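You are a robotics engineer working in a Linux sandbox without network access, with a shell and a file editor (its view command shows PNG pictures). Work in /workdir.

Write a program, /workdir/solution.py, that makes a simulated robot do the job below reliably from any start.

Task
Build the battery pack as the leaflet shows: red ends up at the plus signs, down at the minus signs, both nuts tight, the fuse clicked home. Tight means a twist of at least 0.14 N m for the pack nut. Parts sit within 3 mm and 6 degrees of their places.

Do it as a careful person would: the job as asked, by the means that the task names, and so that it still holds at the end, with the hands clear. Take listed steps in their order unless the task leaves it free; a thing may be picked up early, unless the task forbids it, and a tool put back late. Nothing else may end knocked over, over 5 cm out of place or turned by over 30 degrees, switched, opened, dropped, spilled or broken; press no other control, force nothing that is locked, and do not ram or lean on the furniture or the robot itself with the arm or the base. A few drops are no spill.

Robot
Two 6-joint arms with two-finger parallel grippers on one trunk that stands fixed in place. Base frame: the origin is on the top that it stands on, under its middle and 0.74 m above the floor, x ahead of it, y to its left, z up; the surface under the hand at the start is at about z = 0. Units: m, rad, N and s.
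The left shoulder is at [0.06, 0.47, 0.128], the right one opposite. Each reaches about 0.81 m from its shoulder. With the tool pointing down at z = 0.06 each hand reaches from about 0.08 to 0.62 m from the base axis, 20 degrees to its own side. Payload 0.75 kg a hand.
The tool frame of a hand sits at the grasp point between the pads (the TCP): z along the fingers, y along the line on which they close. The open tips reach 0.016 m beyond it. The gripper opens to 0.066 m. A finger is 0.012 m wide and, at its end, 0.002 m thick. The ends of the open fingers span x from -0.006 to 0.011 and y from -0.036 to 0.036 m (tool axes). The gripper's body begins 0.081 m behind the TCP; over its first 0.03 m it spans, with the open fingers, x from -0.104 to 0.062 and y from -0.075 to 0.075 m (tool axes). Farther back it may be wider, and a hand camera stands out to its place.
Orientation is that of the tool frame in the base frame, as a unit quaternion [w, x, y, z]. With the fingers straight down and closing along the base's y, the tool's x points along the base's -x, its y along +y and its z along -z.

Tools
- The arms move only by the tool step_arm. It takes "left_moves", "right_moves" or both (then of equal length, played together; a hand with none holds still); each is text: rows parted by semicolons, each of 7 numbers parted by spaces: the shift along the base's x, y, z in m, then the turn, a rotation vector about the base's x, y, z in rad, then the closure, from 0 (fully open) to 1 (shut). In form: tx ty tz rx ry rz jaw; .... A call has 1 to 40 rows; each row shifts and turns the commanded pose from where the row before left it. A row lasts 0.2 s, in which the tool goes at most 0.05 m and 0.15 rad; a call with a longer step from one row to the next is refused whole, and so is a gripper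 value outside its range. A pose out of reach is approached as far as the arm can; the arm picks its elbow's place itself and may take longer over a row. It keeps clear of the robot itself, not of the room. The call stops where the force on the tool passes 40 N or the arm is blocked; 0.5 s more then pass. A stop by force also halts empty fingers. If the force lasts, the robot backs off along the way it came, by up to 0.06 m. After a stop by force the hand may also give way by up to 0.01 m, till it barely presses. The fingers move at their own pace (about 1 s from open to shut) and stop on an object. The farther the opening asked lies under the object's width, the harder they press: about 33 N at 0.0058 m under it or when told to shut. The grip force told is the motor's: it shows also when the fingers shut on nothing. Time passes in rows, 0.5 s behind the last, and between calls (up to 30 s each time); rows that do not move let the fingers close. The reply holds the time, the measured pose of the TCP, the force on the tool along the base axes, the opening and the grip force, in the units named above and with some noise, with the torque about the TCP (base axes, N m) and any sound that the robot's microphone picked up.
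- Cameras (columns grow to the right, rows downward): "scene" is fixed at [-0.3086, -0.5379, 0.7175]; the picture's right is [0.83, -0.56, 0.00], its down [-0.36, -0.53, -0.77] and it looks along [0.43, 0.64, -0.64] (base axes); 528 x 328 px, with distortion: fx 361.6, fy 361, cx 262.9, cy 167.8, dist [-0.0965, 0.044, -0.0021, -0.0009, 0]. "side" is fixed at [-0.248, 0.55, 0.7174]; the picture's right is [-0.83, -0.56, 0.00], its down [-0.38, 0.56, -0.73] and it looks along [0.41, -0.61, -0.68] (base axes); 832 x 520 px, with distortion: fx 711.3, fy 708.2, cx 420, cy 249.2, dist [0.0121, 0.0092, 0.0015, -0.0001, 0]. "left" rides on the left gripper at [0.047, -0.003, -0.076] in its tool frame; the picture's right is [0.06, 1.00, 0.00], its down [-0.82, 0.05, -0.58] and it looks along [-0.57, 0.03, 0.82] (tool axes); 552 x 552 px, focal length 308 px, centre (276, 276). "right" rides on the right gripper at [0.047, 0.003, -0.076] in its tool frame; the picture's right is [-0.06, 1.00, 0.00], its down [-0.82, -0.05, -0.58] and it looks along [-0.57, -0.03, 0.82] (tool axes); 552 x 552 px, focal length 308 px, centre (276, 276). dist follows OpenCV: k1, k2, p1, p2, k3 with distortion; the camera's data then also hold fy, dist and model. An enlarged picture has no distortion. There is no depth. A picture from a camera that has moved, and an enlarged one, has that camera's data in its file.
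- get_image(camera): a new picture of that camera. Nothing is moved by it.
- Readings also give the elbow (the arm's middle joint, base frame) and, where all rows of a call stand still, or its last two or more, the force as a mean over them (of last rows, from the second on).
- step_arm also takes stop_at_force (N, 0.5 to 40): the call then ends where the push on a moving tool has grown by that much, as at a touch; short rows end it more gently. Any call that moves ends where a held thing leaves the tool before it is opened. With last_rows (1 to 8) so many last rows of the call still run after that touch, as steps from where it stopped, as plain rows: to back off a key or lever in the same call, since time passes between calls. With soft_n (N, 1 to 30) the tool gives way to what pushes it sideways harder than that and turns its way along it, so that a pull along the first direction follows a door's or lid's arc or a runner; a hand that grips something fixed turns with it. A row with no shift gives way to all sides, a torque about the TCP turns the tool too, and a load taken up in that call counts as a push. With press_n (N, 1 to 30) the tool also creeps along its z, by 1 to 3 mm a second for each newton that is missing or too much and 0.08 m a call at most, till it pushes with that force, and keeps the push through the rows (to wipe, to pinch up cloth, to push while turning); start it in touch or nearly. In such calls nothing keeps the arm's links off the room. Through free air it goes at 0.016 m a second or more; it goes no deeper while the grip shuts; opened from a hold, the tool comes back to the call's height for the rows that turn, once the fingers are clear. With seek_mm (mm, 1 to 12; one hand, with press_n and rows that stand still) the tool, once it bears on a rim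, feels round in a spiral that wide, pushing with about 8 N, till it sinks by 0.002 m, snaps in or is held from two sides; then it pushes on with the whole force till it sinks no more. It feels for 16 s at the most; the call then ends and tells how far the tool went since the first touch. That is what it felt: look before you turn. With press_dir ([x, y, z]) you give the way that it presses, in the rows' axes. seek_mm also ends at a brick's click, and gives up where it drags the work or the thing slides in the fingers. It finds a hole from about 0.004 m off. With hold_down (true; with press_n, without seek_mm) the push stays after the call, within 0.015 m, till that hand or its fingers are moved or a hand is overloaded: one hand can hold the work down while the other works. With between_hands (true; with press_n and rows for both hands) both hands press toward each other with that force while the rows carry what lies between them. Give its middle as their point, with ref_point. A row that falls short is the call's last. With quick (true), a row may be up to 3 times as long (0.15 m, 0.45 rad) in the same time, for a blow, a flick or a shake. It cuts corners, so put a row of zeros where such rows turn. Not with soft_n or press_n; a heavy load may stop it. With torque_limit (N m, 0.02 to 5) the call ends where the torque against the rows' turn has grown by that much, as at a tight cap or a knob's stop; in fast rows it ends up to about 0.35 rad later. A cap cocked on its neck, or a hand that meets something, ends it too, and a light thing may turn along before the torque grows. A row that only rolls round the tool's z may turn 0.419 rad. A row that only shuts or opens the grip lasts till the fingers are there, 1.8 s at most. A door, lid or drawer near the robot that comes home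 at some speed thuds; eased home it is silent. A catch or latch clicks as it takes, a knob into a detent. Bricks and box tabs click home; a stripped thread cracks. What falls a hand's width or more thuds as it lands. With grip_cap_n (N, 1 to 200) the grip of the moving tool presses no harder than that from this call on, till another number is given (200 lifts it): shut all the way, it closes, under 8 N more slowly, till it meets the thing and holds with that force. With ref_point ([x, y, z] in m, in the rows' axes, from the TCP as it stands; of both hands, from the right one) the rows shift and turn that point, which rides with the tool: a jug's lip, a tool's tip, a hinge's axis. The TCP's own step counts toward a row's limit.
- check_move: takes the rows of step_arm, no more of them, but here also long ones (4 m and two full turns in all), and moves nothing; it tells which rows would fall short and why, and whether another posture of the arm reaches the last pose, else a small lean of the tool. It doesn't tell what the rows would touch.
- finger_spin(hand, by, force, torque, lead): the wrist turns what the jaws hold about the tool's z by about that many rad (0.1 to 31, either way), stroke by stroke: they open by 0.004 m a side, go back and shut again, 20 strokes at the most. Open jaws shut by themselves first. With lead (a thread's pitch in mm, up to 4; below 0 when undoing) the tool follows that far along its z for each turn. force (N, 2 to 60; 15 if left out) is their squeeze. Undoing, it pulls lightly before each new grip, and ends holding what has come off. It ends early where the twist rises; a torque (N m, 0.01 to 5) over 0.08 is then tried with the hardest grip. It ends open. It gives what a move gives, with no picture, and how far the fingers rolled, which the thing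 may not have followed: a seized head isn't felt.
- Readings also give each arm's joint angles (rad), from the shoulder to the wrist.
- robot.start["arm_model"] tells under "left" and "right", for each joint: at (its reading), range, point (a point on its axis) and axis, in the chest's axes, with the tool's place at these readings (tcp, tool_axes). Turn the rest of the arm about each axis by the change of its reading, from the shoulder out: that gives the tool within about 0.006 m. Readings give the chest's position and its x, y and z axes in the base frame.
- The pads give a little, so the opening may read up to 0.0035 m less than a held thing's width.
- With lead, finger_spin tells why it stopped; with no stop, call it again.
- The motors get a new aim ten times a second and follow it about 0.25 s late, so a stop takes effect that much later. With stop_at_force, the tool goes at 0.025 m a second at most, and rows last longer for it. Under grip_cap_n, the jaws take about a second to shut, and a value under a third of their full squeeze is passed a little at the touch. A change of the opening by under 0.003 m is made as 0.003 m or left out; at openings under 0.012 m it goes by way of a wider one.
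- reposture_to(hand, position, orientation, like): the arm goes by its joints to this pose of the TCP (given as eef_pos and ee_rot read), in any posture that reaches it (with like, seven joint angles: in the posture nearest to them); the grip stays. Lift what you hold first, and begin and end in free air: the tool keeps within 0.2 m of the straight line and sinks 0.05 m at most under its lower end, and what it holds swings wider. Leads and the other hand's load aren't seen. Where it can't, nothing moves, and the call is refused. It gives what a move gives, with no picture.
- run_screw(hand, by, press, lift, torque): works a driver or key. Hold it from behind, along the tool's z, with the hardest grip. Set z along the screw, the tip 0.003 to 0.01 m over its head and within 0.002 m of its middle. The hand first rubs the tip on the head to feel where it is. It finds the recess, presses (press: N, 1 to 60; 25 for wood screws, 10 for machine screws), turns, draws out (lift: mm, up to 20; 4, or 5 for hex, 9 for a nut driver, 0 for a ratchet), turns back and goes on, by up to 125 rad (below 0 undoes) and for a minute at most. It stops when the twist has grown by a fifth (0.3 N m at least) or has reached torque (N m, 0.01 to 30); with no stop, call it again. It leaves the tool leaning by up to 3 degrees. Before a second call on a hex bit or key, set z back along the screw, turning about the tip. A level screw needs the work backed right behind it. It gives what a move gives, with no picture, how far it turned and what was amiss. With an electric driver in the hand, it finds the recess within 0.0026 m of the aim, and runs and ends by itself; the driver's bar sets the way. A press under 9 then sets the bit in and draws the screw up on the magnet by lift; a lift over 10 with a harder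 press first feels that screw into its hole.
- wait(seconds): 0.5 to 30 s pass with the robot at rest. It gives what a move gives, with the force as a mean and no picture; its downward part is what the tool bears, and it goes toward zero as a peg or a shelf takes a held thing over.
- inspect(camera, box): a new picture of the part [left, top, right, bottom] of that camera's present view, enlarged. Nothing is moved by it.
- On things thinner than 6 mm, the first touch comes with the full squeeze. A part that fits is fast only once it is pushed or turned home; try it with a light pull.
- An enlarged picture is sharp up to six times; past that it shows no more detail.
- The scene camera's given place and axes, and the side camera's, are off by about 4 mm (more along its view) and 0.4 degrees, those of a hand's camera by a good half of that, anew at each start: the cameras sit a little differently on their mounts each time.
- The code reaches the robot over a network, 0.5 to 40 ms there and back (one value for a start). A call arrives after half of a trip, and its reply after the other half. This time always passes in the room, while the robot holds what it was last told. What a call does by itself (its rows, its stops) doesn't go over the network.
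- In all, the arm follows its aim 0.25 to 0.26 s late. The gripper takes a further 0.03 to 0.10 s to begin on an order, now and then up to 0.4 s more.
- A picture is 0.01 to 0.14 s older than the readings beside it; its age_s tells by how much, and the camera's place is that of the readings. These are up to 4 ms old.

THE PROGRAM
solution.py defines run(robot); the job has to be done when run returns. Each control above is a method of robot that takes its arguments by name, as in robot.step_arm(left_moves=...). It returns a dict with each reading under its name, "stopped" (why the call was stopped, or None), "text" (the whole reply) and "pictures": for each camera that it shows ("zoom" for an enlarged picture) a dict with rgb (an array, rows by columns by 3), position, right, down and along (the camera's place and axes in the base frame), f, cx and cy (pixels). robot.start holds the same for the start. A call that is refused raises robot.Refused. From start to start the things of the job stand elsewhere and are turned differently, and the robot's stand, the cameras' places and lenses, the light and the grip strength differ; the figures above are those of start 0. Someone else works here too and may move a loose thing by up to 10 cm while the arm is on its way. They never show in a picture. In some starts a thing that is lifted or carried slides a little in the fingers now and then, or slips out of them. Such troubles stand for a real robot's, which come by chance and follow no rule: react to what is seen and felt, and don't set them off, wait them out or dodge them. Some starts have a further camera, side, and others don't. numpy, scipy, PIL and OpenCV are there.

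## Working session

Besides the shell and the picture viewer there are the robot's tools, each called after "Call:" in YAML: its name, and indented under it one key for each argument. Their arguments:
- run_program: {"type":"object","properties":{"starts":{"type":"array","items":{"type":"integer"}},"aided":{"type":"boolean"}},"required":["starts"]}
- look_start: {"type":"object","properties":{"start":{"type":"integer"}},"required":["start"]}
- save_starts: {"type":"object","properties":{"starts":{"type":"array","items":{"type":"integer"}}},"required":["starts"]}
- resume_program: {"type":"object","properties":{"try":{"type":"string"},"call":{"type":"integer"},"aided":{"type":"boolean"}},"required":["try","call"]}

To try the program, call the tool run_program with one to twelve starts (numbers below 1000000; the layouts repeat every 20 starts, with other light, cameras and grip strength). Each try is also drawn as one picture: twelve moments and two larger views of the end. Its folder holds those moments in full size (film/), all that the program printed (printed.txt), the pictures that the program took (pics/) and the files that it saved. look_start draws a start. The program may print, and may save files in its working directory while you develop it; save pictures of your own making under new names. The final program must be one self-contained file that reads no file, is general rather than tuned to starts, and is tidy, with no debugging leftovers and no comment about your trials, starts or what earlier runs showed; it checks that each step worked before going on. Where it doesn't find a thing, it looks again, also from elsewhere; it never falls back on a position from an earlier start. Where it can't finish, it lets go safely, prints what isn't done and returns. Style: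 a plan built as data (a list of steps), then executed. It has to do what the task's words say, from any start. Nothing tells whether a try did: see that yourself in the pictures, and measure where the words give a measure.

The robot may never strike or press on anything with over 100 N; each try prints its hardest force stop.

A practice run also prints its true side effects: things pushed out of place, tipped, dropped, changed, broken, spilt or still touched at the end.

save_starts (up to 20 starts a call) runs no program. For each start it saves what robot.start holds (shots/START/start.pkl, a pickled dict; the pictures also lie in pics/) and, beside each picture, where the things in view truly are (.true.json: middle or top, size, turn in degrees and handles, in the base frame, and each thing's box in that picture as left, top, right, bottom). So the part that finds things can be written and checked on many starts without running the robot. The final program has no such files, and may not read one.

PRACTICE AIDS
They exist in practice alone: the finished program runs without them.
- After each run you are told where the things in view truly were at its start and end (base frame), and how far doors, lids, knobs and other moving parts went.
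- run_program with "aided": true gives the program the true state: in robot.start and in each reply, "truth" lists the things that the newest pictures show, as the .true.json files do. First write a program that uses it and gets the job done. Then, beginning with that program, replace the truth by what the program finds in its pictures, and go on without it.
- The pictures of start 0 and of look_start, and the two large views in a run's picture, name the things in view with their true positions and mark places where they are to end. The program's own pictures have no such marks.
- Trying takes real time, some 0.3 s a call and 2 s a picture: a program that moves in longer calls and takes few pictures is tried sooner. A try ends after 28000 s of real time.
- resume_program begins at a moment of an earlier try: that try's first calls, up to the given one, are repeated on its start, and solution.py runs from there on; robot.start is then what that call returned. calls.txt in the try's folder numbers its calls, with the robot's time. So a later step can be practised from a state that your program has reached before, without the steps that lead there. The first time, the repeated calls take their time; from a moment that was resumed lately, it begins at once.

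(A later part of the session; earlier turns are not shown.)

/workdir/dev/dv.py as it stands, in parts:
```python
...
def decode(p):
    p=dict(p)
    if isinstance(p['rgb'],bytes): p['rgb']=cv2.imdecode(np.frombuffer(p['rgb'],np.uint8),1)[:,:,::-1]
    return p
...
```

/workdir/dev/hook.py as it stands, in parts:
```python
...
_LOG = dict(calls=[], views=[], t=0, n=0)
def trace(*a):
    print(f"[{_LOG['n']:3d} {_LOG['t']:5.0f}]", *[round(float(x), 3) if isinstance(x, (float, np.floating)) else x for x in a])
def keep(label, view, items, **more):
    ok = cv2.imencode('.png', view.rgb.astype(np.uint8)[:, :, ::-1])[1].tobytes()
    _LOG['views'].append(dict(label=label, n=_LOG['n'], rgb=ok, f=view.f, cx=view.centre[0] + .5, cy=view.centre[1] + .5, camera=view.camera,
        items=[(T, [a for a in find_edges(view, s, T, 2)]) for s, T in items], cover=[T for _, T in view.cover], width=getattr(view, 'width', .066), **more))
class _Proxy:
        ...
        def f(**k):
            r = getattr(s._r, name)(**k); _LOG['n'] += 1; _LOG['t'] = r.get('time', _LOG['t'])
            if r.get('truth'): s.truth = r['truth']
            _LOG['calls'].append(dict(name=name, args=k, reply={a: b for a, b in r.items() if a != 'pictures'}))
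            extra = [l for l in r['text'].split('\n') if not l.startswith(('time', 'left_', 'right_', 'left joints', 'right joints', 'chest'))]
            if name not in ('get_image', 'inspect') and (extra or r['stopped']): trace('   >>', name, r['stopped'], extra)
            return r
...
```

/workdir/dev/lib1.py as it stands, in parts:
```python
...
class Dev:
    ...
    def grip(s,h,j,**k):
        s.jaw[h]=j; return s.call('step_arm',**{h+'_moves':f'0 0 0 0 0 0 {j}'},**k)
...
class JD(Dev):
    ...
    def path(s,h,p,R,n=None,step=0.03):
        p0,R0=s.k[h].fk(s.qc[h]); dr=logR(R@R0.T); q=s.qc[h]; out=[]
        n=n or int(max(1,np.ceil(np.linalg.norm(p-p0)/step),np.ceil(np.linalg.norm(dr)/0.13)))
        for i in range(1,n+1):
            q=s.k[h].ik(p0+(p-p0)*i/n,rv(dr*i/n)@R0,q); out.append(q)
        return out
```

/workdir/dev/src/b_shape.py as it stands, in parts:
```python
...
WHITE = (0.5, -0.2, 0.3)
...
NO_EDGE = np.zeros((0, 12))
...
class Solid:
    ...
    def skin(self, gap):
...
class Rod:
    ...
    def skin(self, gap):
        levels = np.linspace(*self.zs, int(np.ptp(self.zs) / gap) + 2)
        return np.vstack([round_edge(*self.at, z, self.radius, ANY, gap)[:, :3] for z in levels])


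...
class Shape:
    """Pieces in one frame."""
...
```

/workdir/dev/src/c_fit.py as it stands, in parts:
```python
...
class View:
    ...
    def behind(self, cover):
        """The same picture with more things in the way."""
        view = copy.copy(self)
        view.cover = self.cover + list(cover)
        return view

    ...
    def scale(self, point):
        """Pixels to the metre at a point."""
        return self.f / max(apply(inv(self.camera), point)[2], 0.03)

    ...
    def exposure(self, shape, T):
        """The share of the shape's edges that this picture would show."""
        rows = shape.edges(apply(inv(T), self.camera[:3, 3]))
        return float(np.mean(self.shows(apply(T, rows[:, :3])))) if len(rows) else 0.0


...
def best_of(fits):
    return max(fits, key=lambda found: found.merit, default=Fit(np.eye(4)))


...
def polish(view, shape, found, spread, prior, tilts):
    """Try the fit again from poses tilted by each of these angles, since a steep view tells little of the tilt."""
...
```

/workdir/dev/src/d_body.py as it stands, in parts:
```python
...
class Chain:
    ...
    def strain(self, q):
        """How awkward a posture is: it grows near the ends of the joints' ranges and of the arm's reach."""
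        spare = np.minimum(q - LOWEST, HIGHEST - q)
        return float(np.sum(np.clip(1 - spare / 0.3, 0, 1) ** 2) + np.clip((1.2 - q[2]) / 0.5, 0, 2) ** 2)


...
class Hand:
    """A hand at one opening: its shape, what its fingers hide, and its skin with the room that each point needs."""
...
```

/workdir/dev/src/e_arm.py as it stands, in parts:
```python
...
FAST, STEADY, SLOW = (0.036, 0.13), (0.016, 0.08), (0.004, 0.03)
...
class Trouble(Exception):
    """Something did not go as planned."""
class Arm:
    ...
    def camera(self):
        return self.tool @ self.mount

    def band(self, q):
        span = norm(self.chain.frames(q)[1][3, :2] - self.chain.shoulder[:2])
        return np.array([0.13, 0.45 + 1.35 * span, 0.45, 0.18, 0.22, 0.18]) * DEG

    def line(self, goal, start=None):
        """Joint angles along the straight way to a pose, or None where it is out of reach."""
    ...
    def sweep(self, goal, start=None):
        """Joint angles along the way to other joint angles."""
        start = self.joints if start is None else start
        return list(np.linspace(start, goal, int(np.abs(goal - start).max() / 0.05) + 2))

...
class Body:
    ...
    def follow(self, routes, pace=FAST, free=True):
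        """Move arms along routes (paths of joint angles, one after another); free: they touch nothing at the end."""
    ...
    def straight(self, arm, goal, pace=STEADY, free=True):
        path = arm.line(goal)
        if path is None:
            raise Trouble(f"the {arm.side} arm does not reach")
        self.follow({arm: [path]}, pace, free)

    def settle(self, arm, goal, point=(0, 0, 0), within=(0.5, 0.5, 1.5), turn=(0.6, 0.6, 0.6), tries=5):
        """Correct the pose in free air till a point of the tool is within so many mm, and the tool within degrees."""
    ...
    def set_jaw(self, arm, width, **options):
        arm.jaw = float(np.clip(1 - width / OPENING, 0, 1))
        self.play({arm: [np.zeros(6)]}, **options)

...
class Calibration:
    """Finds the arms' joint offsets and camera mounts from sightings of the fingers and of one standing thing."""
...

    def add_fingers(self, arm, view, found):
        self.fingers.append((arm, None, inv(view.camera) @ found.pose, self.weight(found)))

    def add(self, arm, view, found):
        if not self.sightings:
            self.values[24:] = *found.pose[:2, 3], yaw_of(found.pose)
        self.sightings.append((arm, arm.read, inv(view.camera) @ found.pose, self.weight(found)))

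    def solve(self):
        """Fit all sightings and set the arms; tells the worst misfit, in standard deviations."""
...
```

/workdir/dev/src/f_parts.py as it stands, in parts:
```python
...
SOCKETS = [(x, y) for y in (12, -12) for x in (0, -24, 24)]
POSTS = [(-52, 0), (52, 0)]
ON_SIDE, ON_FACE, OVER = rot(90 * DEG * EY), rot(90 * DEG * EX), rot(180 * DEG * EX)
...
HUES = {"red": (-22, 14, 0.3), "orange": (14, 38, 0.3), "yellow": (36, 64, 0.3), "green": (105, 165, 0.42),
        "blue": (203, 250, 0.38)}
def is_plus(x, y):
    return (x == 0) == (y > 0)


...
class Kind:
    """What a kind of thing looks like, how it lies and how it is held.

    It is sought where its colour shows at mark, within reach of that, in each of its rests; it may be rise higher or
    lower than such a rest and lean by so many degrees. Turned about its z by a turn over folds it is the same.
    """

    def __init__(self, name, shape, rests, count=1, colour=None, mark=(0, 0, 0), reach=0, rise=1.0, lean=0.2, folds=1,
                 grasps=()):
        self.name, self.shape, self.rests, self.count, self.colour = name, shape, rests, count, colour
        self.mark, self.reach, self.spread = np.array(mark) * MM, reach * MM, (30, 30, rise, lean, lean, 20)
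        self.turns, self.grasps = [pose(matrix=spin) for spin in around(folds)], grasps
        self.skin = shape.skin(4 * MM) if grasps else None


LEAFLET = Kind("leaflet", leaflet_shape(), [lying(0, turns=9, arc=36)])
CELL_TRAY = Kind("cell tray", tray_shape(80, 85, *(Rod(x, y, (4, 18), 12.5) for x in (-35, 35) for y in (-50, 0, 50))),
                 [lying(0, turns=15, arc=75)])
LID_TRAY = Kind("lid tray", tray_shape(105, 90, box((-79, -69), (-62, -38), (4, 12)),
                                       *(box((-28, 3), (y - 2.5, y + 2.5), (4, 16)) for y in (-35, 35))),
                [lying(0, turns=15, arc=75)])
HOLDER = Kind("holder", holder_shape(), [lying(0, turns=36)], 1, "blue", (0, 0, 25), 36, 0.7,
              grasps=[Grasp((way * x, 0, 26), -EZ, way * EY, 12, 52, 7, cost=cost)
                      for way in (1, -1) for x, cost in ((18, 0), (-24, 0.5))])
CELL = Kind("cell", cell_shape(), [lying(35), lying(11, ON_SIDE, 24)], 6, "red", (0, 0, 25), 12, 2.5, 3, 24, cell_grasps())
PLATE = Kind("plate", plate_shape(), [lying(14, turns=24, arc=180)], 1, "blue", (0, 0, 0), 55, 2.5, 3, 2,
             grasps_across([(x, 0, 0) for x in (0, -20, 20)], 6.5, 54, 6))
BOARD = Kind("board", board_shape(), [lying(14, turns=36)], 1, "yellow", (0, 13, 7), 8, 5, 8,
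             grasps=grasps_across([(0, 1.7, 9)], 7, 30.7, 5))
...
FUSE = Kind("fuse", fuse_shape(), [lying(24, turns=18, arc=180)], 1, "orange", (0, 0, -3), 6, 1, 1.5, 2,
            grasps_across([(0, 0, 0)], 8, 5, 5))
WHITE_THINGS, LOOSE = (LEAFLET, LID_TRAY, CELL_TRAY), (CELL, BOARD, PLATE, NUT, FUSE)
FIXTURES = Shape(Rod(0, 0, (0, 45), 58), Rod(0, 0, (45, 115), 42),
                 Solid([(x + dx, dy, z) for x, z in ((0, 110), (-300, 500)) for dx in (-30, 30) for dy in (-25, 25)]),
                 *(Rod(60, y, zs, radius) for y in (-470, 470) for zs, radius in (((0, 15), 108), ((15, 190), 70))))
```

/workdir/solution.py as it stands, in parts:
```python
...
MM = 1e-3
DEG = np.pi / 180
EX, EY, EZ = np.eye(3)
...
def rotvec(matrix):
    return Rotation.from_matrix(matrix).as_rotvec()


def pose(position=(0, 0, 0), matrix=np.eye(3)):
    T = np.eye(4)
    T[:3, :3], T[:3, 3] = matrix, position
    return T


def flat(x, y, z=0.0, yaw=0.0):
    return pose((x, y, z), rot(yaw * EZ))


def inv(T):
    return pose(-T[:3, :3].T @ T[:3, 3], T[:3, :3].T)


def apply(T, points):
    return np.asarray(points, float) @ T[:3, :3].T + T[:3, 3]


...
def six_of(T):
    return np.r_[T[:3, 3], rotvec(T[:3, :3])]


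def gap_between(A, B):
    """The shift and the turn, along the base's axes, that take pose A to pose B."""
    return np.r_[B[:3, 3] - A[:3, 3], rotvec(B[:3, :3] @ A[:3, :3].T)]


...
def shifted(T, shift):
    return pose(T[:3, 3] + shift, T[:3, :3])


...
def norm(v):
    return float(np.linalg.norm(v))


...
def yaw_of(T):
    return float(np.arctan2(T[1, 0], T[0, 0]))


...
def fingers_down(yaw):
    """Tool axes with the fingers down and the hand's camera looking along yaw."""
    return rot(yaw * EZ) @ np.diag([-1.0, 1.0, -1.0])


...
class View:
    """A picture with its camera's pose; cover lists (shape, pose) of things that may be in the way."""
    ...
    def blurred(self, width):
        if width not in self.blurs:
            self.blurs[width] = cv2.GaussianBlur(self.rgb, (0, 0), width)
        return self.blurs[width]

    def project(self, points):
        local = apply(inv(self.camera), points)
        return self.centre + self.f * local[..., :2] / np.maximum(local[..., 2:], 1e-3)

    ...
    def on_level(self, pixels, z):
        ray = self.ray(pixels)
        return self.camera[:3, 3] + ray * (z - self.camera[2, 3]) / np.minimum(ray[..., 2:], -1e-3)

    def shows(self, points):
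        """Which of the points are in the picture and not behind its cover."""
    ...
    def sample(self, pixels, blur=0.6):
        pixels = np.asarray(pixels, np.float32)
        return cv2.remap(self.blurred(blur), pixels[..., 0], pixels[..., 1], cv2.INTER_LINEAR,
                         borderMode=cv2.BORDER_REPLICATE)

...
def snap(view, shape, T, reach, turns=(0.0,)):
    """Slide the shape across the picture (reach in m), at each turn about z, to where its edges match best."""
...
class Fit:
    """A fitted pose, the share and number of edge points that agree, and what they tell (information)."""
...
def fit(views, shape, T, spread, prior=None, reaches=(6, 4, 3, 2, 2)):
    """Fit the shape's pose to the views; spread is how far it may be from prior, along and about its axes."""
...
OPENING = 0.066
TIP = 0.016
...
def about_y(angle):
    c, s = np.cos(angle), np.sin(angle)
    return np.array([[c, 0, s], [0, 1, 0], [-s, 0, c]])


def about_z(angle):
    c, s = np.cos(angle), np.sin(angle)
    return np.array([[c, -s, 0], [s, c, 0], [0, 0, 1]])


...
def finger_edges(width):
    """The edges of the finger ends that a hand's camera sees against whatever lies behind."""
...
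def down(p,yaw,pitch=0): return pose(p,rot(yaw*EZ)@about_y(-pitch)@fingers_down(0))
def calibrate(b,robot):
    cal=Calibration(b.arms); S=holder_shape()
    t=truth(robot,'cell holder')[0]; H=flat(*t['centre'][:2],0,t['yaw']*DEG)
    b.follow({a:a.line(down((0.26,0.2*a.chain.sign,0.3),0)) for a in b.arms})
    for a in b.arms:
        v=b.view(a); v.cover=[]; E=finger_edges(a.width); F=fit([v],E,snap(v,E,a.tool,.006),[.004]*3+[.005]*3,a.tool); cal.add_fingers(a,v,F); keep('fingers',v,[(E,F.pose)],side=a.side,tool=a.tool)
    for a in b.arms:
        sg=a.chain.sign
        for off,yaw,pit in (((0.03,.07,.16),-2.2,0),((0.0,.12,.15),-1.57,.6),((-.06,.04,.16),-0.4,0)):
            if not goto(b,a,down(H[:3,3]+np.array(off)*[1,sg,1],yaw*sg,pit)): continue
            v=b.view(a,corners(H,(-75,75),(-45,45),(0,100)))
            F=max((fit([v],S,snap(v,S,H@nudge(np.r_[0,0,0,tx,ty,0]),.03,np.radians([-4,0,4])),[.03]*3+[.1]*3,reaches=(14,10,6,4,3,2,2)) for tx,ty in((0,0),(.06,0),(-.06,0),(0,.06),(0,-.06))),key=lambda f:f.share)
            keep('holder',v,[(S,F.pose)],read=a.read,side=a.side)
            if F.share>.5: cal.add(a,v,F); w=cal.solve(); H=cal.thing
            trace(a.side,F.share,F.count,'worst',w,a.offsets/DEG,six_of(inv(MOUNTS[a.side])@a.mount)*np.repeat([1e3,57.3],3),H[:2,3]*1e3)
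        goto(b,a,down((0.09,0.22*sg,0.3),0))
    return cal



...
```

```bash
cd /workdir/dev && python - <<'E'
s=open('src/b_shape.py').read()
s+='''

class Placed:
    """A shape as a piece of another one; unless it is shown, it only hides things and takes room."""

    solid = True

    def __init__(self, shape, T, shown):
        self.shape, self.pose, self.back, self.shown = shape, T, inv(T), shown
        self.corners = apply(T, shape.corners)

    def edges(self, eye):
        if not self.shown:
            return NO_EDGE
        rows, turn = self.shape.edges(apply(self.back, eye)), self.back[:3, :3]
        return np.hstack([apply(self.pose, rows[:, :3]), rows[:, 3:6] @ turn, rows[:, 6:9] @ turn, rows[:, 9:]])

    def hides(self, points, eye):
        return self.shape.hides(apply(self.back, points), apply(self.back, eye))

    def distance(self, points):
        return self.shape.distance(apply(self.back, points))
'''
open('src/b_shape.py','w').write(s)
s=open('src/f_parts.py').read()
s=s.replace('''    It is sought where its colour shows at mark, within reach of that, in each of its rests; it may be rise higher or
    lower than such a rest and lean by so many degrees. Turned about its z by a turn over folds it is the same.
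''','''    It is sought where its colours show at mark, within reach of that, in each of its rests; it may be rise higher or
    lower than such a rest and lean by so many degrees. Turned about its z by a turn over folds it is the same.
''')
s=s.replace("count=1, colour=None,",'count=1, colours="",').replace("self.count, self.colour = name, shape, rests, count, colour","self.count, self.colours = name, shape, rests, count, colours.split()")
s=s.replace('1, "blue", (0, 0, 25), 36, 0.7','1, "red blue", (0, 0, 25), 30, 0.7').replace('"blue", (0, 0, 0), 55,','"blue", (0, 0, 0), 40,')
s=s.replace('''        self.skin = shape.skin(4 * MM) if grasps else None
''','''        self.skin = shape.skin(4 * MM) if grasps else None

    def joined(self, part, T):
        """This kind with a part fixed to it; a wide part, which covers it, is from then on what it is found by."""
        whole, wide = copy.copy(self), part.shape.radius > 0.05
        whole.shape = Shape(*self.shape.pieces, Placed(part.shape, T, wide))
        if wide:
            whole.colours, whole.mark, whole.reach = part.colours, apply(T, part.mark), part.reach
        return whole
''')
open('src/f_parts.py','w').write(s)
E
cat > src/g_scene.py <<'E'
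# ---------------------------------------------------------------- finding the things

SEEN = 0.5


class Thing:
    """A thing, where it was last seen (pose), and whether it is still taken to be there (sure)."""

    def __init__(self, kind):
        self.kind, self.pose, self.sure = kind, None, False

    def __str__(self):
        return self.kind.name

    @property
    def shape(self):
        return self.kind.shape

    @property
    def corners(self):
        return apply(self.pose, self.shape.corners)


def on_table(points):
    return (np.abs(points[..., 1]) < 0.55) & (points[..., 0] > -0.25) & (points[..., 0] < 0.62)


def spots(view, kind):
    """Where on the table the kind's colours show together, the largest patches first (pixels)."""
    hue, saturation, value = cv2.split(cv2.cvtColor(view.blurred(0.6) / 255, cv2.COLOR_RGB2HSV))
    size = kind.reach * view.scale(view.on_level(view.centre * (1, 0.5), 0))
    masks = [((hue - first) % 360 < last - first) & (saturation > least) & (value > 0.12)
             for first, last, least in map(HUES.get, kind.colours)]
    mass = np.min([cv2.GaussianBlur(mask.astype(np.float32), (0, 0), max(0.4 * size, 1.0)) for mask in masks], axis=0)
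    peaks = np.argwhere((mass >= cv2.dilate(mass, np.ones((5, 5)))) & (mass > 0.2 / len(masks) ** 2))
    peaks = peaks[np.argsort(-mass[tuple(peaks.T)])][:, ::-1].astype(float)
    places = view.on_level(peaks, apply(kind.rests[0][0], kind.mark)[2] if kind.reach > 0.02 else 0.01)
    chosen = []
    for pixel in peaks[view.shows(places) & on_table(places)]:
        if all(norm(pixel - other) > size for other in chosen):
            chosen.append(pixel)
    return chosen


def refine(view, shape, guesses, reach, spread, axes=np.eye(3)):
    """The best fit of a shape that lies within reach of one of the guessed poses, square to the axes' z."""
    fits = []
    for T in snap(view, shape, guesses, reach, axes[:, 2])[:2]:
        wide = np.clip(0.003 * view.scale(T[:3, 3]), 4, 14)
        fits.append((fit(view, shape, T, spread, reaches=(*np.geomspace(wide, 2, 5), 2), axes=axes), T))
    found, T = max(fits, key=lambda pair: pair[0].merit, default=(Fit(guesses[0]), None))
    if min(spread[3:5]) >= 4 and found.share > 0.2:
        found = polish(view, shape, found, spread, T, [spread[3] * share for share in (1.0, 0.45, 0.2)])
    return found


def identify(view, kind, pixel, spread):
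    """The best fit of a kind of thing whose colours show at this pixel."""
    fits = []
    for rest in kind.rests:
        marks = [apply(T, kind.mark) for T in rest]
        guesses = [shifted(T, view.on_level(pixel, mark[2]) - mark) for T, mark in zip(rest, marks)]
        fits.append(refine(view, kind.shape, guesses, kind.reach, spread))
    return best_of(fits)


def find_white(views, kind):
    """The best fit of a large white thing, tried where the table looks whitest."""
    fits = []
    grid = np.array([(x, y, 0) for x in np.arange(0.05, 0.6, 0.03) for y in np.arange(-0.36, 0.37, 0.03)])
    for view in views:
        if kind is LEAFLET:
            places = [(x, y, 0) for x in np.arange(0.25, 0.56, 0.075) for y in np.arange(-0.2, 0.21, 0.1)]
        else:
            whiteness = view.sample(view.project(grid)[None], 18.0)[0] @ WHITE
            places = [grid[np.argmax(whiteness * view.shows(grid))]]
        guesses = [shifted(T, place) for place in places for T in kind.rests[0][1::3]]
        guesses = [T for T in guesses if view.exposure(kind.shape, T) > 0.3]
        for T in snap(view, kind.shape, guesses, 0.07)[:2] if guesses else ():
            turned = [T @ flat(0, 0, 0, turn * DEG) for turn in range(-8, 9, 2)]
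            fits.append(refine(view, kind.shape, turned, 0.015, kind.spread))
    return max(fits, key=lambda found: found.share * np.sqrt(found.count), default=Fit(np.eye(4)))


class Scene:
    """What is known of the things on the table; anything unknown lies below floor."""

    def __init__(self):
        self.things = [Thing(kind) for kind in (*WHITE_THINGS, HOLDER, *LOOSE) for _ in range(kind.count)]
        self.holder, self.floor = self.all(HOLDER)[0], 0.1

    def all(self, kind):
        return [thing for thing in self.things if thing.kind is kind]

    def found(self, kind):
        return [thing for thing in self.all(kind) if thing.sure]

    def cover(self, *without):
        return [(FIXTURES, np.eye(4))] + [(thing.shape, thing.pose) for thing in self.things if thing.sure
                                          and thing not in without and thing.kind not in (CELL_TRAY, LID_TRAY)]

    def distance(self, points, without=()):
        """How far each point is from the table and the things on it."""
        distance = np.minimum(points[:, 2] - self.floor, FIXTURES.distance(points))
        for thing in self.things:
            if thing not in without and thing.pose is not None:
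                distance = np.minimum(distance, thing.shape.distance(apply(inv(thing.pose), points)))
        return distance

    def find_white_things(self, views):
        for kind in WHITE_THINGS:
            cover = [(thing.shape, thing.pose) for thing in self.things if thing.sure and thing.kind is not kind]
            found, (thing,) = find_white([view.behind(cover) for view in views], kind), self.all(kind)
            trace("  white", kind.name, found.share, found.count, found.pose[:3, 3] / MM, yaw_of(found.pose) / DEG)  #dev
            if found.merit > SEEN:
                thing.pose, thing.sure = found.pose, True

    def search(self, view, kind, spread=None):
        """Look for missing things of a kind wherever its colours show and no known thing accounts for that."""
        tried = []
        while len(tried) < 2 * kind.count + 3:
            missing, free = [thing for thing in self.all(kind) if not thing.sure], view.behind(self.cover())
            fresh = [pixel for pixel in spots(free, kind) if all(norm(pixel - old) > 2 for old in tried)] if missing else []
            if not fresh:
                return
            tried.append(fresh[0])
            found = identify(free, kind, fresh[0], spread or kind.spread)
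            trace("  try", kind.name, fresh[0], found.share, found.count, found.pose[:3, 3] / MM, found.pose[2, 2])  #dev
            if found.merit > SEEN and found.count > 25:
                thing = min(missing, key=lambda one: 0.1 if one.pose is None else norm((one.pose - found.pose)[:3, 3]))
                thing.pose, thing.sure = found.pose, True
E
cat > src/h_work.py <<'E'
# ---------------------------------------------------------------- travelling and looking

STAND_OFF = 0.04
TRAVEL_ROOM = 0.006
# Places to look from, for the left hand (the right one's are mirrored): position, yaw and pitch in degrees.
OVERVIEWS = [((0.25, 0.18, 0.3), 0, 0), ((0.07, 0.18, 0.3), 0, 0)]
SIDE_VIEWS = [((0.16, 0.27, 0.2), -70, 10), ((0.3, 0.27, 0.22), -110, 10), ((0.2, 0.04, 0.22), 60, 0),
              ((0.1, 0.1, 0.24), -130, 0), ((0.3, 0.36, 0.25), 0, 0), ((0.0, 0.22, 0.25), -150, 0)]
HOLDER_VIEWS = [((0.0, 0.12, 0.155), -90, 34), ((0.03, 0.07, 0.16), -126, 0), ((-0.06, 0.04, 0.16), -23, 0)]


def backed(T, distance):
    return T @ pose((0, 0, -distance))


def raised(T, height):
    return shifted(T, height * EZ)


def level(T):
    return flat(*T[:2, 3], 0, yaw_of(T))


def looking(arm, position, yaw, pitch, origin=(0, 0, 0)):
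    """A tool pose with the fingers down, leaning forward by pitch, mirrored for the right hand."""
    sign = arm.chain.sign
    return pose(np.array(position) * (1, sign, 1) + origin,
                about_z(sign * yaw * DEG) @ about_y(-pitch * DEG) @ fingers_down(0))


class Traveller(Body):
    """The robot with what it knows of the table: it finds clear ways and looks for things."""

    def __init__(self, robot):
        super().__init__(robot)
        self.scene = Scene()
        self.holder = self.scene.holder

    def room(self, arm, tool, width, without=(), load=None, apart=None):
        """The spare room round a hand at a tool pose, and round a load given as (thing, grip).

        apart is the other hand as (tool pose, width); without it that hand is taken to be out of the way.
        """
        hand = Hand.at(width)
        points, needs = hand.skin, hand.room
        if load:
            points = np.vstack([points, apply(load[1], load[0].kind.skin)])
            needs, without = np.r_[needs, np.zeros(len(load[0].kind.skin))], (*without, load[0])
        points = apply(tool, points)
        distance = self.scene.distance(points, without)
        if apart:
            distance = np.minimum(distance, Hand.at(apart[1]).shape.distance(apply(inv(apart[0]), points)))
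        return float(np.min(distance - needs))

    def room_at(self, arm, q, width):
        other, load = self.other(arm), (arm.load, arm.grip) if arm.load else None
        return self.room(arm, arm.chain.tool(q), width, load=load, apart=(other.tool, other.width))

    def routes(self, arm, goal):
        """Ways to some joint angles: direct, by way of higher places, and by way of the arm's resting place."""
        yield [arm.sweep(goal)]
        here, there = arm.tool, arm.chain.tool(goal)
        for by_rest, height in itertools.product((0, 1), (0.1, 0.14, 0.18, 0.23, 0.3)):
            up = arm.line(raised(here, max(0.0, height - here[2, 3])))
            down = arm.line(raised(there, max(0.0, height - there[2, 3])), goal)
            if up and down:
                stops = [up[-1], *[self.resting(arm)] * by_rest, down[-1]]
                paths = [up, *(arm.sweep(b, a) for a, b in zip(stops, stops[1:])), down[::-1]]
                yield [path for path in paths if np.abs(path[-1] - path[0]).max() > 0.004] or paths

    def travel(self, arm, goal, opening=None):
        """Take a hand to a pose by a clear way, its empty fingers going to an opening."""
        q = arm.chain.solve(goal)
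        if q is None:
            raise Trouble(f"the {arm.side} arm does not reach")
        other, width = self.other(arm), max(arm.width, opening or 0)
        if not other.load and (norm((other.tool - goal)[:2, 3]) < 0.25 or other.tool[1, 3] * other.chain.sign < 0.08) \
                and self.meeting is None and goal[1, 3] * arm.chain.sign < 0.15:
            self.rest(other)
        enough = min(TRAVEL_ROOM, *(self.room_at(arm, end, width) - 0.001 for end in (arm.joints, q)))
        for route in self.routes(arm, q):
            if all(self.room_at(arm, stop, width) >= enough for path in route for stop in path[1:]):
                if opening:
                    arm.jaw = 1 - opening / OPENING
                return self.follow({arm: route})
        raise Trouble(f"no way is clear for the {arm.side} hand")

    meeting = None

    def resting(self, arm):
        return arm.chain.solve(looking(arm, (0.15, 0.26, 0.24), -40, 0))

    def rest(self, arm):
        if np.abs(arm.joints - self.resting(arm)).max() > 0.1:
            self.travel(arm, arm.chain.tool(self.resting(arm)))

    def tour(self, places, arms):
        """Pictures from each place that an arm can get to."""
        for place, arm in itertools.product(places, arms):
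            try:
                self.travel(arm, looking(arm, *place), None if arm.load else OPENING)
            except Trouble:
                continue
            yield arm, self.view(arm)

    def sight_fingers(self, calibration, arm, view):
        edges, bare, along = finger_edges(arm.width), copy.copy(view), view.camera[:3, 2]
        bare.cover = []
        guesses = snap(bare, edges, [shifted(arm.tool, along * depth * MM) for depth in (-6, -3, 0, 3, 6)], 0.008, along)
        found = best_of(fit(bare, edges, T, (4, 4, 4, 0.3, 0.3, 0.3), arm.tool) for T in guesses)
        keep("fingers", bare, [(edges, found.pose)])  #dev
        if found.share > 0.8:
            calibration.add_fingers(arm, view, found)

    def calibrate(self):
        """Find the arms' true joint angles and cameras from pictures of their fingers and of the holder."""
        calibration, holder, rough = Calibration(self.arms), self.holder, (30, 30, 20, 4, 4, 20)
        holder.sure = False
        for arm, view in self.tour(OVERVIEWS + SIDE_VIEWS, self.arms):
            if not calibration.has_fingers(arm):
                self.sight_fingers(calibration, arm, view)
            self.scene.search(view, HOLDER, rough)
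            if holder.sure and all(map(calibration.has_fingers, self.arms)):
                break
        else:
            raise Trouble("the holder or the fingers are not seen")
        holder.pose, misfit = level(holder.pose), np.inf
        for arm in self.arms:
            reach = 0.05
            for place in HOLDER_VIEWS:
                self.travel(arm, looking(arm, *place, origin=holder.pose[:3, 3]))
                view = self.view(arm, np.vstack([holder.corners + step * reach for step in (EX + EY, -EX - EY, EX - EY, EY - EX)]))
                found = refine(view, holder.shape, [holder.pose @ flat(0, 0, 0, turn * DEG) for turn in range(-8, 9, 4)], reach, rough)
                keep("calibrate", view, [(holder.shape, found.pose)])  #dev
                if found.merit < 0.55:
                    raise Trouble("the holder is not where it was")
                calibration.add(arm, view, found)
                misfit, holder.pose, reach = calibration.solve(), calibration.thing, 0.02
                trace("  calibrate", arm.side, found.share, found.count, "misfit", misfit, arm.offsets / DEG, holder.pose[:2, 3] / MM)  #dev
        if misfit > 6:
            raise Trouble("the pictures of the holder disagree")

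    def survey(self, *wanted):
        """Find all things anew; look on from other places while one of the wanted kinds is not found."""
        scene, held = self.scene, [arm.load for arm in self.arms]
        for thing in scene.things:
            thing.sure = thing in held or (thing.sure and thing.kind in WHITE_THINGS)
        views = [view for _, view in self.tour(OVERVIEWS, self.arms)]
        if not all(map(scene.found, WHITE_THINGS)):
            scene.find_white_things(views)
        others = self.tour(SIDE_VIEWS, self.arms[::-1])
        while views:
            for kind, view in itertools.product((self.holder.kind, *LOOSE), views):
                scene.search(view, kind)
            for view in views:  #dev
                keep("survey", view, [(t.shape, t.pose) for t in scene.things if t.sure])  #dev
            lacking = [kind for kind in wanted if len(scene.found(kind)) < len(scene.all(kind))]
            views = [view for _, view in itertools.islice(others, 1 if lacking or not self.holder.sure else 0)]
        if not self.holder.sure or not scene.found(LEAFLET):
            raise Trouble("the holder or the leaflet is not seen")
        scene.floor = 0.0

    def sight(self, arm, thing, view=None, reach=0.008, spread=None):
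        """Measure from near by where a thing lies."""
        kind, last = thing.kind, level(thing.pose) if thing is self.holder else thing.pose
        view = view or self.view(arm, thing.corners)
        view = view.behind(self.scene.cover(thing))
        guesses = [pose(last[:3, 3], about_z(turn * DEG) @ last[:3, :3]) for turn in (0, -3, 3, -7, 7)]
        found = refine(view, kind.shape, guesses, reach, spread or kind.spread)
        trace("  sight", str(thing), found.share, found.count, "moved", gap_between(thing.pose, found.pose) * np.repeat([1e3, 57.3], 3), found.pose[:3, 3] / MM)  #dev
        keep("sight " + str(thing), view, [(kind.shape, found.pose)])  #dev
        thing.sure = found.merit > 0.4
        if not thing.sure:
            raise Trouble(f"the {thing} is not where it was")
        thing.pose = found.pose
        return found

    def sight_load(self, arm, view=None):
        """Measure how a thing sits in the fingers."""
        thing, tool = arm.load, arm.tool
        view = view or self.view(arm, thing.corners)
        pinch = tool @ pose((0, 0, TIP - arm.grasp.depth / 2))
        for reach, turns in ((0.002, (0,)), (0.012, range(-30, 31, 5))):
            guesses = [pinch @ pose(matrix=about_y(turn * DEG)) @ inv(pinch) @ thing.pose for turn in turns]
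            found = refine(view, thing.shape, guesses, reach, (2, 2, 1, 3, 1.5, 1.5)[:2] + (0.5, 1, 1.5, 3), tool[:3, [2, 0, 1]])
            if found.merit > 0.55:
                break
        trace("  in hand", str(thing), found.share, found.count, "off", (np.kron(np.eye(2), tool[:3, :3].T) @ gap_between(thing.pose, found.pose)) * np.repeat([1e3, 57.3], 3), arm.width)  #dev
        keep("in hand " + str(thing), view, [(thing.shape, found.pose)])  #dev
        if found.merit < 0.35:
            raise Trouble(f"the {thing} is not seen in the fingers")
        thing.pose, arm.grip = found.pose, inv(tool) @ found.pose
E
sed -i 's/(2, 2, 1, 3, 1.5, 1.5)\[:2\] + (0.5, 1, 1.5, 3)/(2, 2, 0.5, 1.5, 1, 3)/' src/h_work.py
cat > src/i_hands.py <<'E'
# ---------------------------------------------------------------- picking up, handing over and setting down

class Seat:
    """Where a part goes in the holder's frame (mm): its pose, how far it slides in, and how far it may fall."""

    def __init__(self, kind, position, matrix=np.eye(3), depth=0.0, drops=(0,)):
        self.kind, self.pose = kind, pose(np.array(position) * MM, matrix)
        self.depth, self.drops = depth * MM, [drop * MM for drop in drops]


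class Handler(Traveller):
    """The robot as it takes hold of things and brings them to their seats."""

    def released(self, grasp):
        return min(OPENING, grasp.width + 0.005)

    def placements(self, arm, thing, grasp, grip, seat):
        """The ways to seat a thing that is held like this: (cost, turn about the seat's axis, drop), the best first."""
        ways = []
        for turn in thing.kind.turns:
            tool = level(self.holder.pose) @ seat.pose @ turn @ inv(grip)
            qs = [arm.chain.solve(raised(tool, rise)) for rise in (0, seat.depth + 0.03)] if tool[2, 2] < -0.85 else [None]
            if any(q is None for q in qs):
                continue
            for drop in seat.drops:
                room = self.room(arm, raised(tool, drop), self.released(grasp), [thing])
                if room > -0.001:
                    cost = arm.chain.strain(qs[1]) + 0.2 * abs(qs[1][5]) + drop / 0.004 + max(0.0, 1 - room / 0.002)
                    ways.append((cost, turn, drop))
                    break
        return sorted(ways, key=lambda way: way[0])

    def picks(self, things):
        """The ways to pick up one of these things: (cost, thing, arm, grasp), the best first."""
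        ways = []
        for thing, arm in itertools.product(things, self.arms):
            for grasp in thing.kind.grasps:
                tool = thing.pose @ grasp.pose
                qs = [arm.chain.solve(backed(tool, back)) for back in (0, STAND_OFF)] if tool[2, 2] < -0.7 else [None]
                if any(q is None for q in qs):
                    continue
                room = min(self.room(arm, backed(tool, back), grasp.opening, [thing]) for back in (0, 0.02))
                if room > -0.0015:
                    cost = grasp.cost + arm.chain.strain(qs[1]) + 0.2 * abs(qs[1][5]) + 2 * max(0.0, 1 - room / 0.003)
                    ways.append((cost + 2 * (1 + tool[2, 2]), thing, arm, grasp))
        return sorted(ways, key=lambda way: way[0])

    def meetings(self, giver, thing, grip, seat):
        """The ways to pass a thing to the other hand for seating: (cost, giver's tool, taker's grasp), the best first."""
        taker, ways = self.other(giver), []
        at_seat = self.holder.pose @ seat.pose
        grasps = [grasp for grasp in thing.kind.grasps if (at_seat @ grasp.pose)[2, 2] < -0.97]
        for grasp in grasps[::max(1, len(grasps) // 8)]:
            apart = apply(grip @ grasp.pose, Hand.at(grasp.opening).skin)
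            if Hand.at(grasp.opening).shape.distance(apart).min() < 0.0005:
                continue
            for x, z, heading, pitch, roll in itertools.product((0.13, 0.19, 0.25), (0.17, 0.21), (-90, -65, -115),
                                                                (90, 60, 45), range(0, 360, 45)):
                tool = looking(taker, (x, 0.02, z), heading, pitch) @ flat(0, 0, 0, roll * DEG)
                offered = tool @ inv(grasp.pose) @ inv(grip)
                mine = giver.chain.solve(offered)
                theirs = None if mine is None else taker.chain.solve(backed(tool, STAND_OFF / 2))
                if theirs is not None:
                    cost = giver.chain.strain(mine) + taker.chain.strain(theirs) + 5 * z + grasp.cost \
                        + 0.12 * np.sum(np.abs(np.r_[mine[[3, 5]], theirs[[3, 5]]]))
                    ways.append((cost, offered, grasp, tool))
        for cost, offered, grasp, tool in sorted(ways, key=lambda way: way[0])[:200]:
            if all(arm.chain.solve(backed(T, back)) is not None
                   and self.room(arm, backed(T, back), grasp.opening, [thing]) > TRAVEL_ROOM
                   for arm, T in ((giver, offered), (taker, tool)) for back in (0, STAND_OFF)) \
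                    and self.placements(taker, thing, grasp, inv(grasp.pose), seat):
                yield cost, offered, grasp

    def close_on(self, arm, thing, grasp):
        """From its stand-off, look at a thing, move in and shut the fingers on it."""
        other = self.other(arm)
        for _ in range(3):
            before = thing.pose
            self.sight(arm, thing, spread=(5, 5, 5, 3, 3, 3) if other.load is thing else None)
            if norm(gap_between(before @ grasp.pose, thing.pose @ grasp.pose)[:3]) < 0.006:
                break
            self.straight(arm, backed(thing.pose @ grasp.pose, STAND_OFF))
        goal = thing.pose @ grasp.pose
        self.straight(arm, backed(goal, grasp.depth + 0.005))
        self.settle(arm, backed(goal, grasp.depth + 0.005), (0, 0, TIP), (1.2, 1.2, 1.5), (1.2, 1.2, 1.5), 3)
        self.straight(arm, goal, SLOW, free=False)
        self.settle(arm, goal, (0, 0, TIP), (1.0, 1.0, 1.0), (1.0, 1.0, 1.5), 2)
        self.set_jaw(arm, 0)
        trace("  closed on", str(thing), arm.side, arm.width, gap_between(arm.tool, goal) * np.repeat([1e3, 57.3], 3))  #dev
        if not self.holds(arm, grasp):
            self.set_jaw(arm, grasp.opening)
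            self.straight(arm, backed(arm.tool, STAND_OFF))
            thing.sure = other.load is thing
            raise Trouble(f"the fingers missed the {thing}")
        arm.load, arm.grasp, arm.grip = thing, grasp, inv(arm.tool) @ thing.pose
        arm.grip[1, 3] = inv(grasp.pose)[1, 3]

    def holds(self, arm, grasp):
        return -0.004 < arm.width - grasp.width < 0.002

    def let_go(self, arm, opening):
        arm.load = None
        self.set_jaw(arm, opening)

    def pick(self, thing, arm, grasp):
        trace("pick", str(thing), arm.side, thing.pose[:3, 3] / MM, "yaw", yaw_of(thing.pose @ grasp.pose) / DEG)  #dev
        self.travel(arm, backed(thing.pose @ grasp.pose, STAND_OFF), grasp.opening)
        self.close_on(arm, thing, grasp)
        self.straight(arm, raised(arm.tool, 0.03))
        if not self.holds(arm, grasp):
            raise Trouble(f"the {thing} slipped out")

    def hand_over(self, giver, seat):
        taker, thing = self.other(giver), giver.load
        _, offered, grasp = next(self.meetings(giver, thing, giver.grip, seat), (None, None, None))
        if grasp is None:
            raise Trouble(f"the {thing} cannot be handed over")
        trace("hand over", offered[:3, 3] / MM, offered[:3, 2], giver.chain.solve(offered) / DEG, taker.chain.solve(offered @ giver.grip @ grasp.pose) / DEG)  #dev
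        self.travel(giver, offered)
        self.travel(taker, backed(thing.pose @ grasp.pose, STAND_OFF), grasp.opening)
        self.close_on(taker, thing, grasp)
        self.let_go(giver, giver.grasp.opening)
        self.straight(giver, backed(giver.tool, STAND_OFF))
        return taker

    def fetch(self, seat):
        """Get a part for a seat into a hand that can put it there."""
        arm = next((arm for arm in self.arms if arm.load), None)
        if arm is None:
            if not self.scene.found(seat.kind):
                self.survey(seat.kind)
            picks = self.picks(self.scene.found(seat.kind))
            picks.sort(key=lambda way: way[0] + 10 * norm((way[1].pose - self.holder.pose)[:2, 3]))
            tried = {}
            for way in picks:
                _, thing, arm, grasp = way
                key = (arm, round((seat.pose @ grasp.pose)[2, 2], 1), grasp if len(thing.kind.turns) < 3 else None)
                if key not in tried:
                    tried[key] = way, bool(self.placements(arm, thing, grasp, inv(grasp.pose), seat))
            direct = (way for way, seats in tried.values() if seats)
            passed = (way for way in picks[:6] if any(self.meetings(way[2], way[1], inv(way[3].pose), seat)))
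            _, thing, arm, grasp = next(itertools.chain(direct, passed), (None,) * 4)
            if thing is None:
                raise Trouble(f"no {seat.kind.name} can be picked up")
            self.pick(thing, arm, grasp)
        if not self.placements(arm, arm.load, arm.grasp, arm.grip, seat):
            arm = self.hand_over(arm, seat)
        return arm

    def free_spots(self, thing):
        """Poses on the bare table in which a thing has room all round."""
        rest = thing.kind.rests[0][0]
        rest = raised(rest, -apply(rest, thing.shape.corners)[:, 2].min())
        for x, y, yaw in itertools.product(np.arange(-0.04, 0.45, 0.02), np.arange(-0.36, 0.37, 0.02), range(0, 360, 30)):
            yield flat(x, y, 0, yaw * DEG) @ rest

    def set_down(self, arm, T):
        """Put the load down at a pose on the table."""
        thing = arm.load
        self.travel(arm, raised(T @ inv(arm.grip), 0.025))
        self.straight(arm, raised(T @ inv(arm.grip), -0.002), SLOW, free=False)
        self.let_go(arm, arm.grasp.opening)
        thing.pose = T
        self.straight(arm, raised(arm.tool, STAND_OFF + 0.01))
        self.sight(arm, thing)

    def line_up(self, arm, seat):
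        """Bring the load over its seat, and measure the holder and the grip; tells the seated tool pose and the drop."""
        thing, holder = arm.load, self.holder
        _, turn, _ = self.placements(arm, thing, arm.grasp, arm.grip, seat)[0]
        over = raised(holder.pose @ seat.pose @ turn @ inv(arm.grip), seat.depth + 0.022)
        views = []
        for x, y, z in itertools.product((0, 0.03, -0.03), (0, 0.035, -0.035, 0.07, -0.07), (0, 0.03)):
            tool = over @ pose((x, y, -z))
            if arm.chain.solve(tool) is not None and self.room(arm, tool, arm.width, load=(thing, arm.grip)) > TRAVEL_ROOM:
                view = arm.outlook(tool, [(thing.shape, tool @ arm.grip)])
                views.append((view.exposure(holder.shape, holder.pose) - 2.5 * norm((x, y, z)), tool))
        self.travel(arm, max(views, key=lambda pair: pair[0], default=(0, over))[1])
        self.sight_load(arm)
        self.sight(arm, holder)
        ways = self.placements(arm, thing, arm.grasp, arm.grip, seat)
        if not ways:
            raise Trouble(f"the {thing} sits badly in the fingers")
        _, turn, drop = min(ways, key=lambda way: way[0] + 3 * norm(rotvec((way[1] @ inv(turn))[:3, :3])))
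        return holder.pose @ seat.pose @ turn @ inv(arm.grip), drop

    def enter(self, arm, goal, depth, inward=0.005):
        """Come down to where the load begins to slide in, depth above goal, and a little into it; tells if it went."""
        lead = apply(inv(goal), np.r_[apply(goal, arm.grip[:3, 3])[:2], apply(goal @ arm.grip, arm.load.shape.corners)[:, 2].min()])
        self.straight(arm, raised(goal, depth + 0.012))
        self.straight(arm, raised(goal, depth + 0.004), SLOW)
        self.settle(arm, raised(goal, depth + 0.004), lead, (0.4, 0.4, 1.5), (0.6, 0.6, 0.4))
        trace("  over", gap_between(arm.tool @ pose(lead), raised(goal, depth + 0.004) @ pose(lead)) * np.repeat([1e3, 57.3], 3))  #dev
        self.straight(arm, raised(goal, depth - inward), SLOW, free=False)
        trace("  entered", gap_between(arm.tool @ pose(lead), raised(goal, depth - inward) @ pose(lead)) * np.repeat([1e3, 57.3], 3))  #dev
        return arm.tool[2, 3] < goal[2, 3] + depth - inward + 0.0025

    def slide_in(self, seat):
        """Bring a part, slide it into its seat, let go and see that it sits."""
        arm = self.fetch(seat)
        thing = arm.load
        for _ in range(4):
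            goal, drop = self.line_up(arm, seat)
            if self.enter(arm, goal, seat.depth):
                self.straight(arm, raised(goal, drop), SLOW, free=False)
                trace("  down", drop, gap_between(arm.tool, raised(goal, drop)) * np.repeat([1e3, 57.3], 3))  #dev
                if arm.tool[2, 3] < goal[2, 3] + seat.depth / 2:
                    break
            keep("stuck", self.view(arm), [])  #dev
            self.straight(arm, raised(goal, seat.depth + 0.015))
        else:
            raise Trouble(f"the {thing} does not go in")
        self.let_go(arm, self.released(arm.grasp))
        self.straight(arm, raised(arm.tool, seat.depth + 0.025))
        self.set_jaw(arm, OPENING)
        thing.pose = goal @ arm.grip
        view = self.view(arm, np.vstack([self.holder.corners, thing.corners]))
        self.sight(arm, self.holder, view)
        self.sight(arm, thing, view, spread=(2, 2, 8, 2, 2, 2))
        trace("  seated", six_of(inv(seat.pose) @ inv(self.holder.pose) @ thing.pose) * np.repeat([1e3, 57.3], 3))  #dev
        self.holder.kind = self.holder.kind.joined(thing.kind, seat.pose)
        self.scene.things.remove(thing)
E
cat > src/j_job.py <<'E'
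# ---------------------------------------------------------------- the job

CELL_SEATS = [Seat(CELL, (x, y, 39), np.eye(3) if is_plus(x, y) else OVER, 21.5, (0, 3, 6)) for x, y in SOCKETS]
PLATE_SEAT = Seat(PLATE, (0, 0, 75), depth=21.5)
BOARD_SEAT = Seat(BOARD, (0, 0, 79), depth=17)


class Job(Handler):
    """The steps of the leaflet."""

    def prepare(self):
        self.survey(CELL, PLATE, BOARD, FUSE)

    def awkwardness(self, T):
        """How far the holder's posts would be beyond where both arms work well."""
        posts = apply(T, [(x * MM, y * MM, 0) for x, y in POSTS])
        spans = [norm((post - arm.chain.shoulder)[:2]) for post in posts for arm in self.arms]
        return max(0.0, max(spans) - 0.53)

    def place_holder(self):
        """Set the holder where both hands reach all of it."""
        holder = self.holder
        if self.awkwardness(holder.pose) == 0:
            return
        spots = [flat(x, y, 0, yaw_of(holder.pose) + turn * DEG) for x in np.arange(0.13, 0.32, 0.01)
                 for y in np.arange(-0.05, 0.05, 0.01) for turn in range(-90, 91, 15)]
        spots.sort(key=lambda T: 10 * self.awkwardness(T) + norm(gap_between(holder.pose, T) * (1, 1, 1, 0, 0, 0.06)))
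        picks = self.picks([holder])
        for T in spots:
            if self.scene.distance(apply(raised(T, 0.005), HOLDER.skin) , [holder]).min() < 0.004:
                continue
            for _, _, arm, grasp in picks:
                if arm.chain.solve(T @ grasp.pose) is not None and self.room(arm, T @ grasp.pose, grasp.opening, [holder]) > 0:
                    trace("holder to", T[:2, 3] / MM, yaw_of(T) / DEG, "from", holder.pose[:2, 3] / MM, yaw_of(holder.pose) / DEG)  #dev
                    self.pick(holder, arm, grasp)
                    return self.set_down(arm, T)
        raise Trouble("there is no room for the holder")

    def finish(self):
        for arm in self.arms:
            self.rest(arm)


PLAN = [("calibrate the arms", Job.calibrate), ("find the parts", Job.prepare), ("set the holder", Job.place_holder),
        *[("put in a cell", Job.slide_in, seat) for seat in CELL_SEATS],
        ("put on the contact plate", Job.slide_in, PLATE_SEAT), ("put on the board", Job.slide_in, BOARD_SEAT),
        ("take the hands away", Job.finish)]


def run(robot):
    job, first = Job(robot), 0
    job, first = resumed(job, robot)  #dev
    for number, (words, step, *details) in list(enumerate(PLAN))[first:LAST]:
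        checkpoint(job, number, words)  #dev
        try:
            step(job, *details)
        except Trouble as trouble:
            print(f"Could not {words}: {trouble}.")
            return
    checkpoint(job, number + 1, "end")  #dev
E
python - <<'E'
s=open('src/e_arm.py').read()
s=s.replace('''    def band(self, q):''','''    def outlook(self, tool, cover):
        """A blank picture from this hand's camera at a tool pose, which tells what would be in sight."""
        blank = dict(rgb=np.zeros((*self.size[::-1], 1)), f=self.focus, cx=self.centre[0], cy=self.centre[1])
        return View(blank, tool @ self.mount, [(Hand.at(self.width).cover, tool), *cover])

    def band(self, q):''')
s=s.replace('''    def add_fingers(self''','''    def has_fingers(self, arm):
        return any(sighting[0] is arm for sighting in self.fingers)

    def add_fingers(self''')
open('src/e_arm.py','w').write(s)
s=open('src/h_work.py').read()
s=s.replace('''        if not other.load and (norm((other.tool - goal)[:2, 3]) < 0.25 or other.tool[1, 3] * other.chain.sign < 0.08) \\
                and self.meeting is None and goal[1, 3] * arm.chain.sign < 0.15:
            self.rest(other)
''','''        if make_way and (norm((other.tool - goal)[:2, 3]) < 0.25 or other.tool[1, 3] * other.chain.sign < 0.08):
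            self.rest(other)
''').replace("def travel(self, arm, goal, opening=None):","def travel(self, arm, goal, opening=None, make_way=True):").replace('''    meeting = None

''','').replace("self.travel(arm, arm.chain.tool(self.resting(arm)))","self.travel(arm, arm.chain.tool(self.resting(arm)), make_way=False)")
s=s.replace('''"""Take a hand to a pose by a clear way, its empty fingers going to an opening."""''','''"""Take a hand to a pose by a clear way, its empty fingers going to an opening; the other hand makes way."""''')
open('src/h_work.py','w').write(s)
s=open('src/i_hands.py').read()
s=s.replace("STAND_OFF), grasp.opening)\n        self.close_on(taker","STAND_OFF), grasp.opening, make_way=False)\n        self.close_on(taker")
open('src/i_hands.py','w').write(s)
s=open('hook.py').read()
s+='''
import io, base64
class _P(pickle.Pickler):
    def persistent_id(s, o):
        if isinstance(o, _Proxy): return 'robot'
        if isinstance(o, Kind) and o in _KINDS: return ('kind', _KINDS.index(o))
        if isinstance(o, Grasp):
            for i, k in enumerate(_KINDS):
                if o in k.grasps: return ('grasp', i, k.grasps.index(o))
        if isinstance(o, type) and o.__name__ in globals() and globals()[o.__name__] is o and o.__module__ == Kind.__module__: return ('class', o.__name__)
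    def reducer_override(s, o):
        if type(o).__module__ == Kind.__module__ and not isinstance(o, type) and hasattr(o, '__dict__') and not callable(o): return (object.__new__, (type(o),), o.__dict__)
        return NotImplemented
_KINDS = [*WHITE_THINGS, HOLDER, *LOOSE]
def checkpoint(job, number, words):
    trace('==== step', number, words)
    reply, job.reply = job.reply, None; f = io.BytesIO(); _P(f).dump((job, number)); job.reply = reply
    _LOG.setdefault('states', {})[number] = (_LOG['n'], f.getvalue())
    pickle.dump(_LOG, open('log.pkl', 'wb'))
def load_state(data, robot):
    class U(pickle.Unpickler):
        def persistent_load(s, p): return robot if p == 'robot' else globals()[p[1]] if p[0] == 'class' else _KINDS[p[1]] if p[0] == 'kind' else _KINDS[p[1]].grasps[p[2]]
    return U(io.BytesIO(data)).load()
def resumed(robot):
    if RESUME is None: return Job(robot), 0
    _LOG['n'] = RESUME[0]; job, number = load_state(base64.b64decode(RESUME[1]), robot); job.reply = robot.start
    return job, number
'''
open('hook.py','w').write(s)
s=open('src/j_job.py').read()
s=s.replace('''    job, first = Job(robot), 0
    job, first = resumed(job, robot)  #dev
''','''    job, first = resumed(robot)  #dev
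''')
open('src/j_job.py','w').write(s)
open('build.py','w').write('''import glob,sys,re,os,pickle,base64
# build.py [extra.py ...] [final] [last=N] [from=RUN:STEP]
here=os.path.dirname(os.path.abspath(__file__))
final='final' in sys.argv; opt=dict(a.split('=') for a in sys.argv[1:] if '=' in a)
parts=[open(f).read().strip('\\n') for f in sorted(glob.glob(here+'/src/*.py'))]+[open(here+'/'+f).read() for f in sys.argv[1:] if f.endswith('.py')]
s='\\n\\n\\n'.join(parts)+'\\n'
if final: s=''.join(l for l in s.splitlines(True) if not l.rstrip().endswith('#dev'))
else:
    R=None
    if 'from' in opt:
        run,step=opt['from'].split(':'); d=glob.glob(here+'/../runs/'+run+'*')[0]; n,data=pickle.load(open(d+'/log.pkl','rb'))['states'][int(step)]; R=(n,base64.b64encode(data).decode()); print('resume',os.path.basename(d),'call',n)
    s+=open(here+'/hook.py').read()+f"LAST={opt.get('last')}\\nRESUME={R!r}\\n"
compile(s,'solution.py','exec'); open(here+'/../solution.py','w').write(s); print(len(s.splitlines()),'lines')
''')
E
python build.py last=5; head -5 ../runs/010_start0/calls.txt
```

```text
1680 lines
1 2.3 s step_arm
2 2.3 s get_image
3 2.5 s get_image
4 7.0 s step_arm
5 7.0 s inspect
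```

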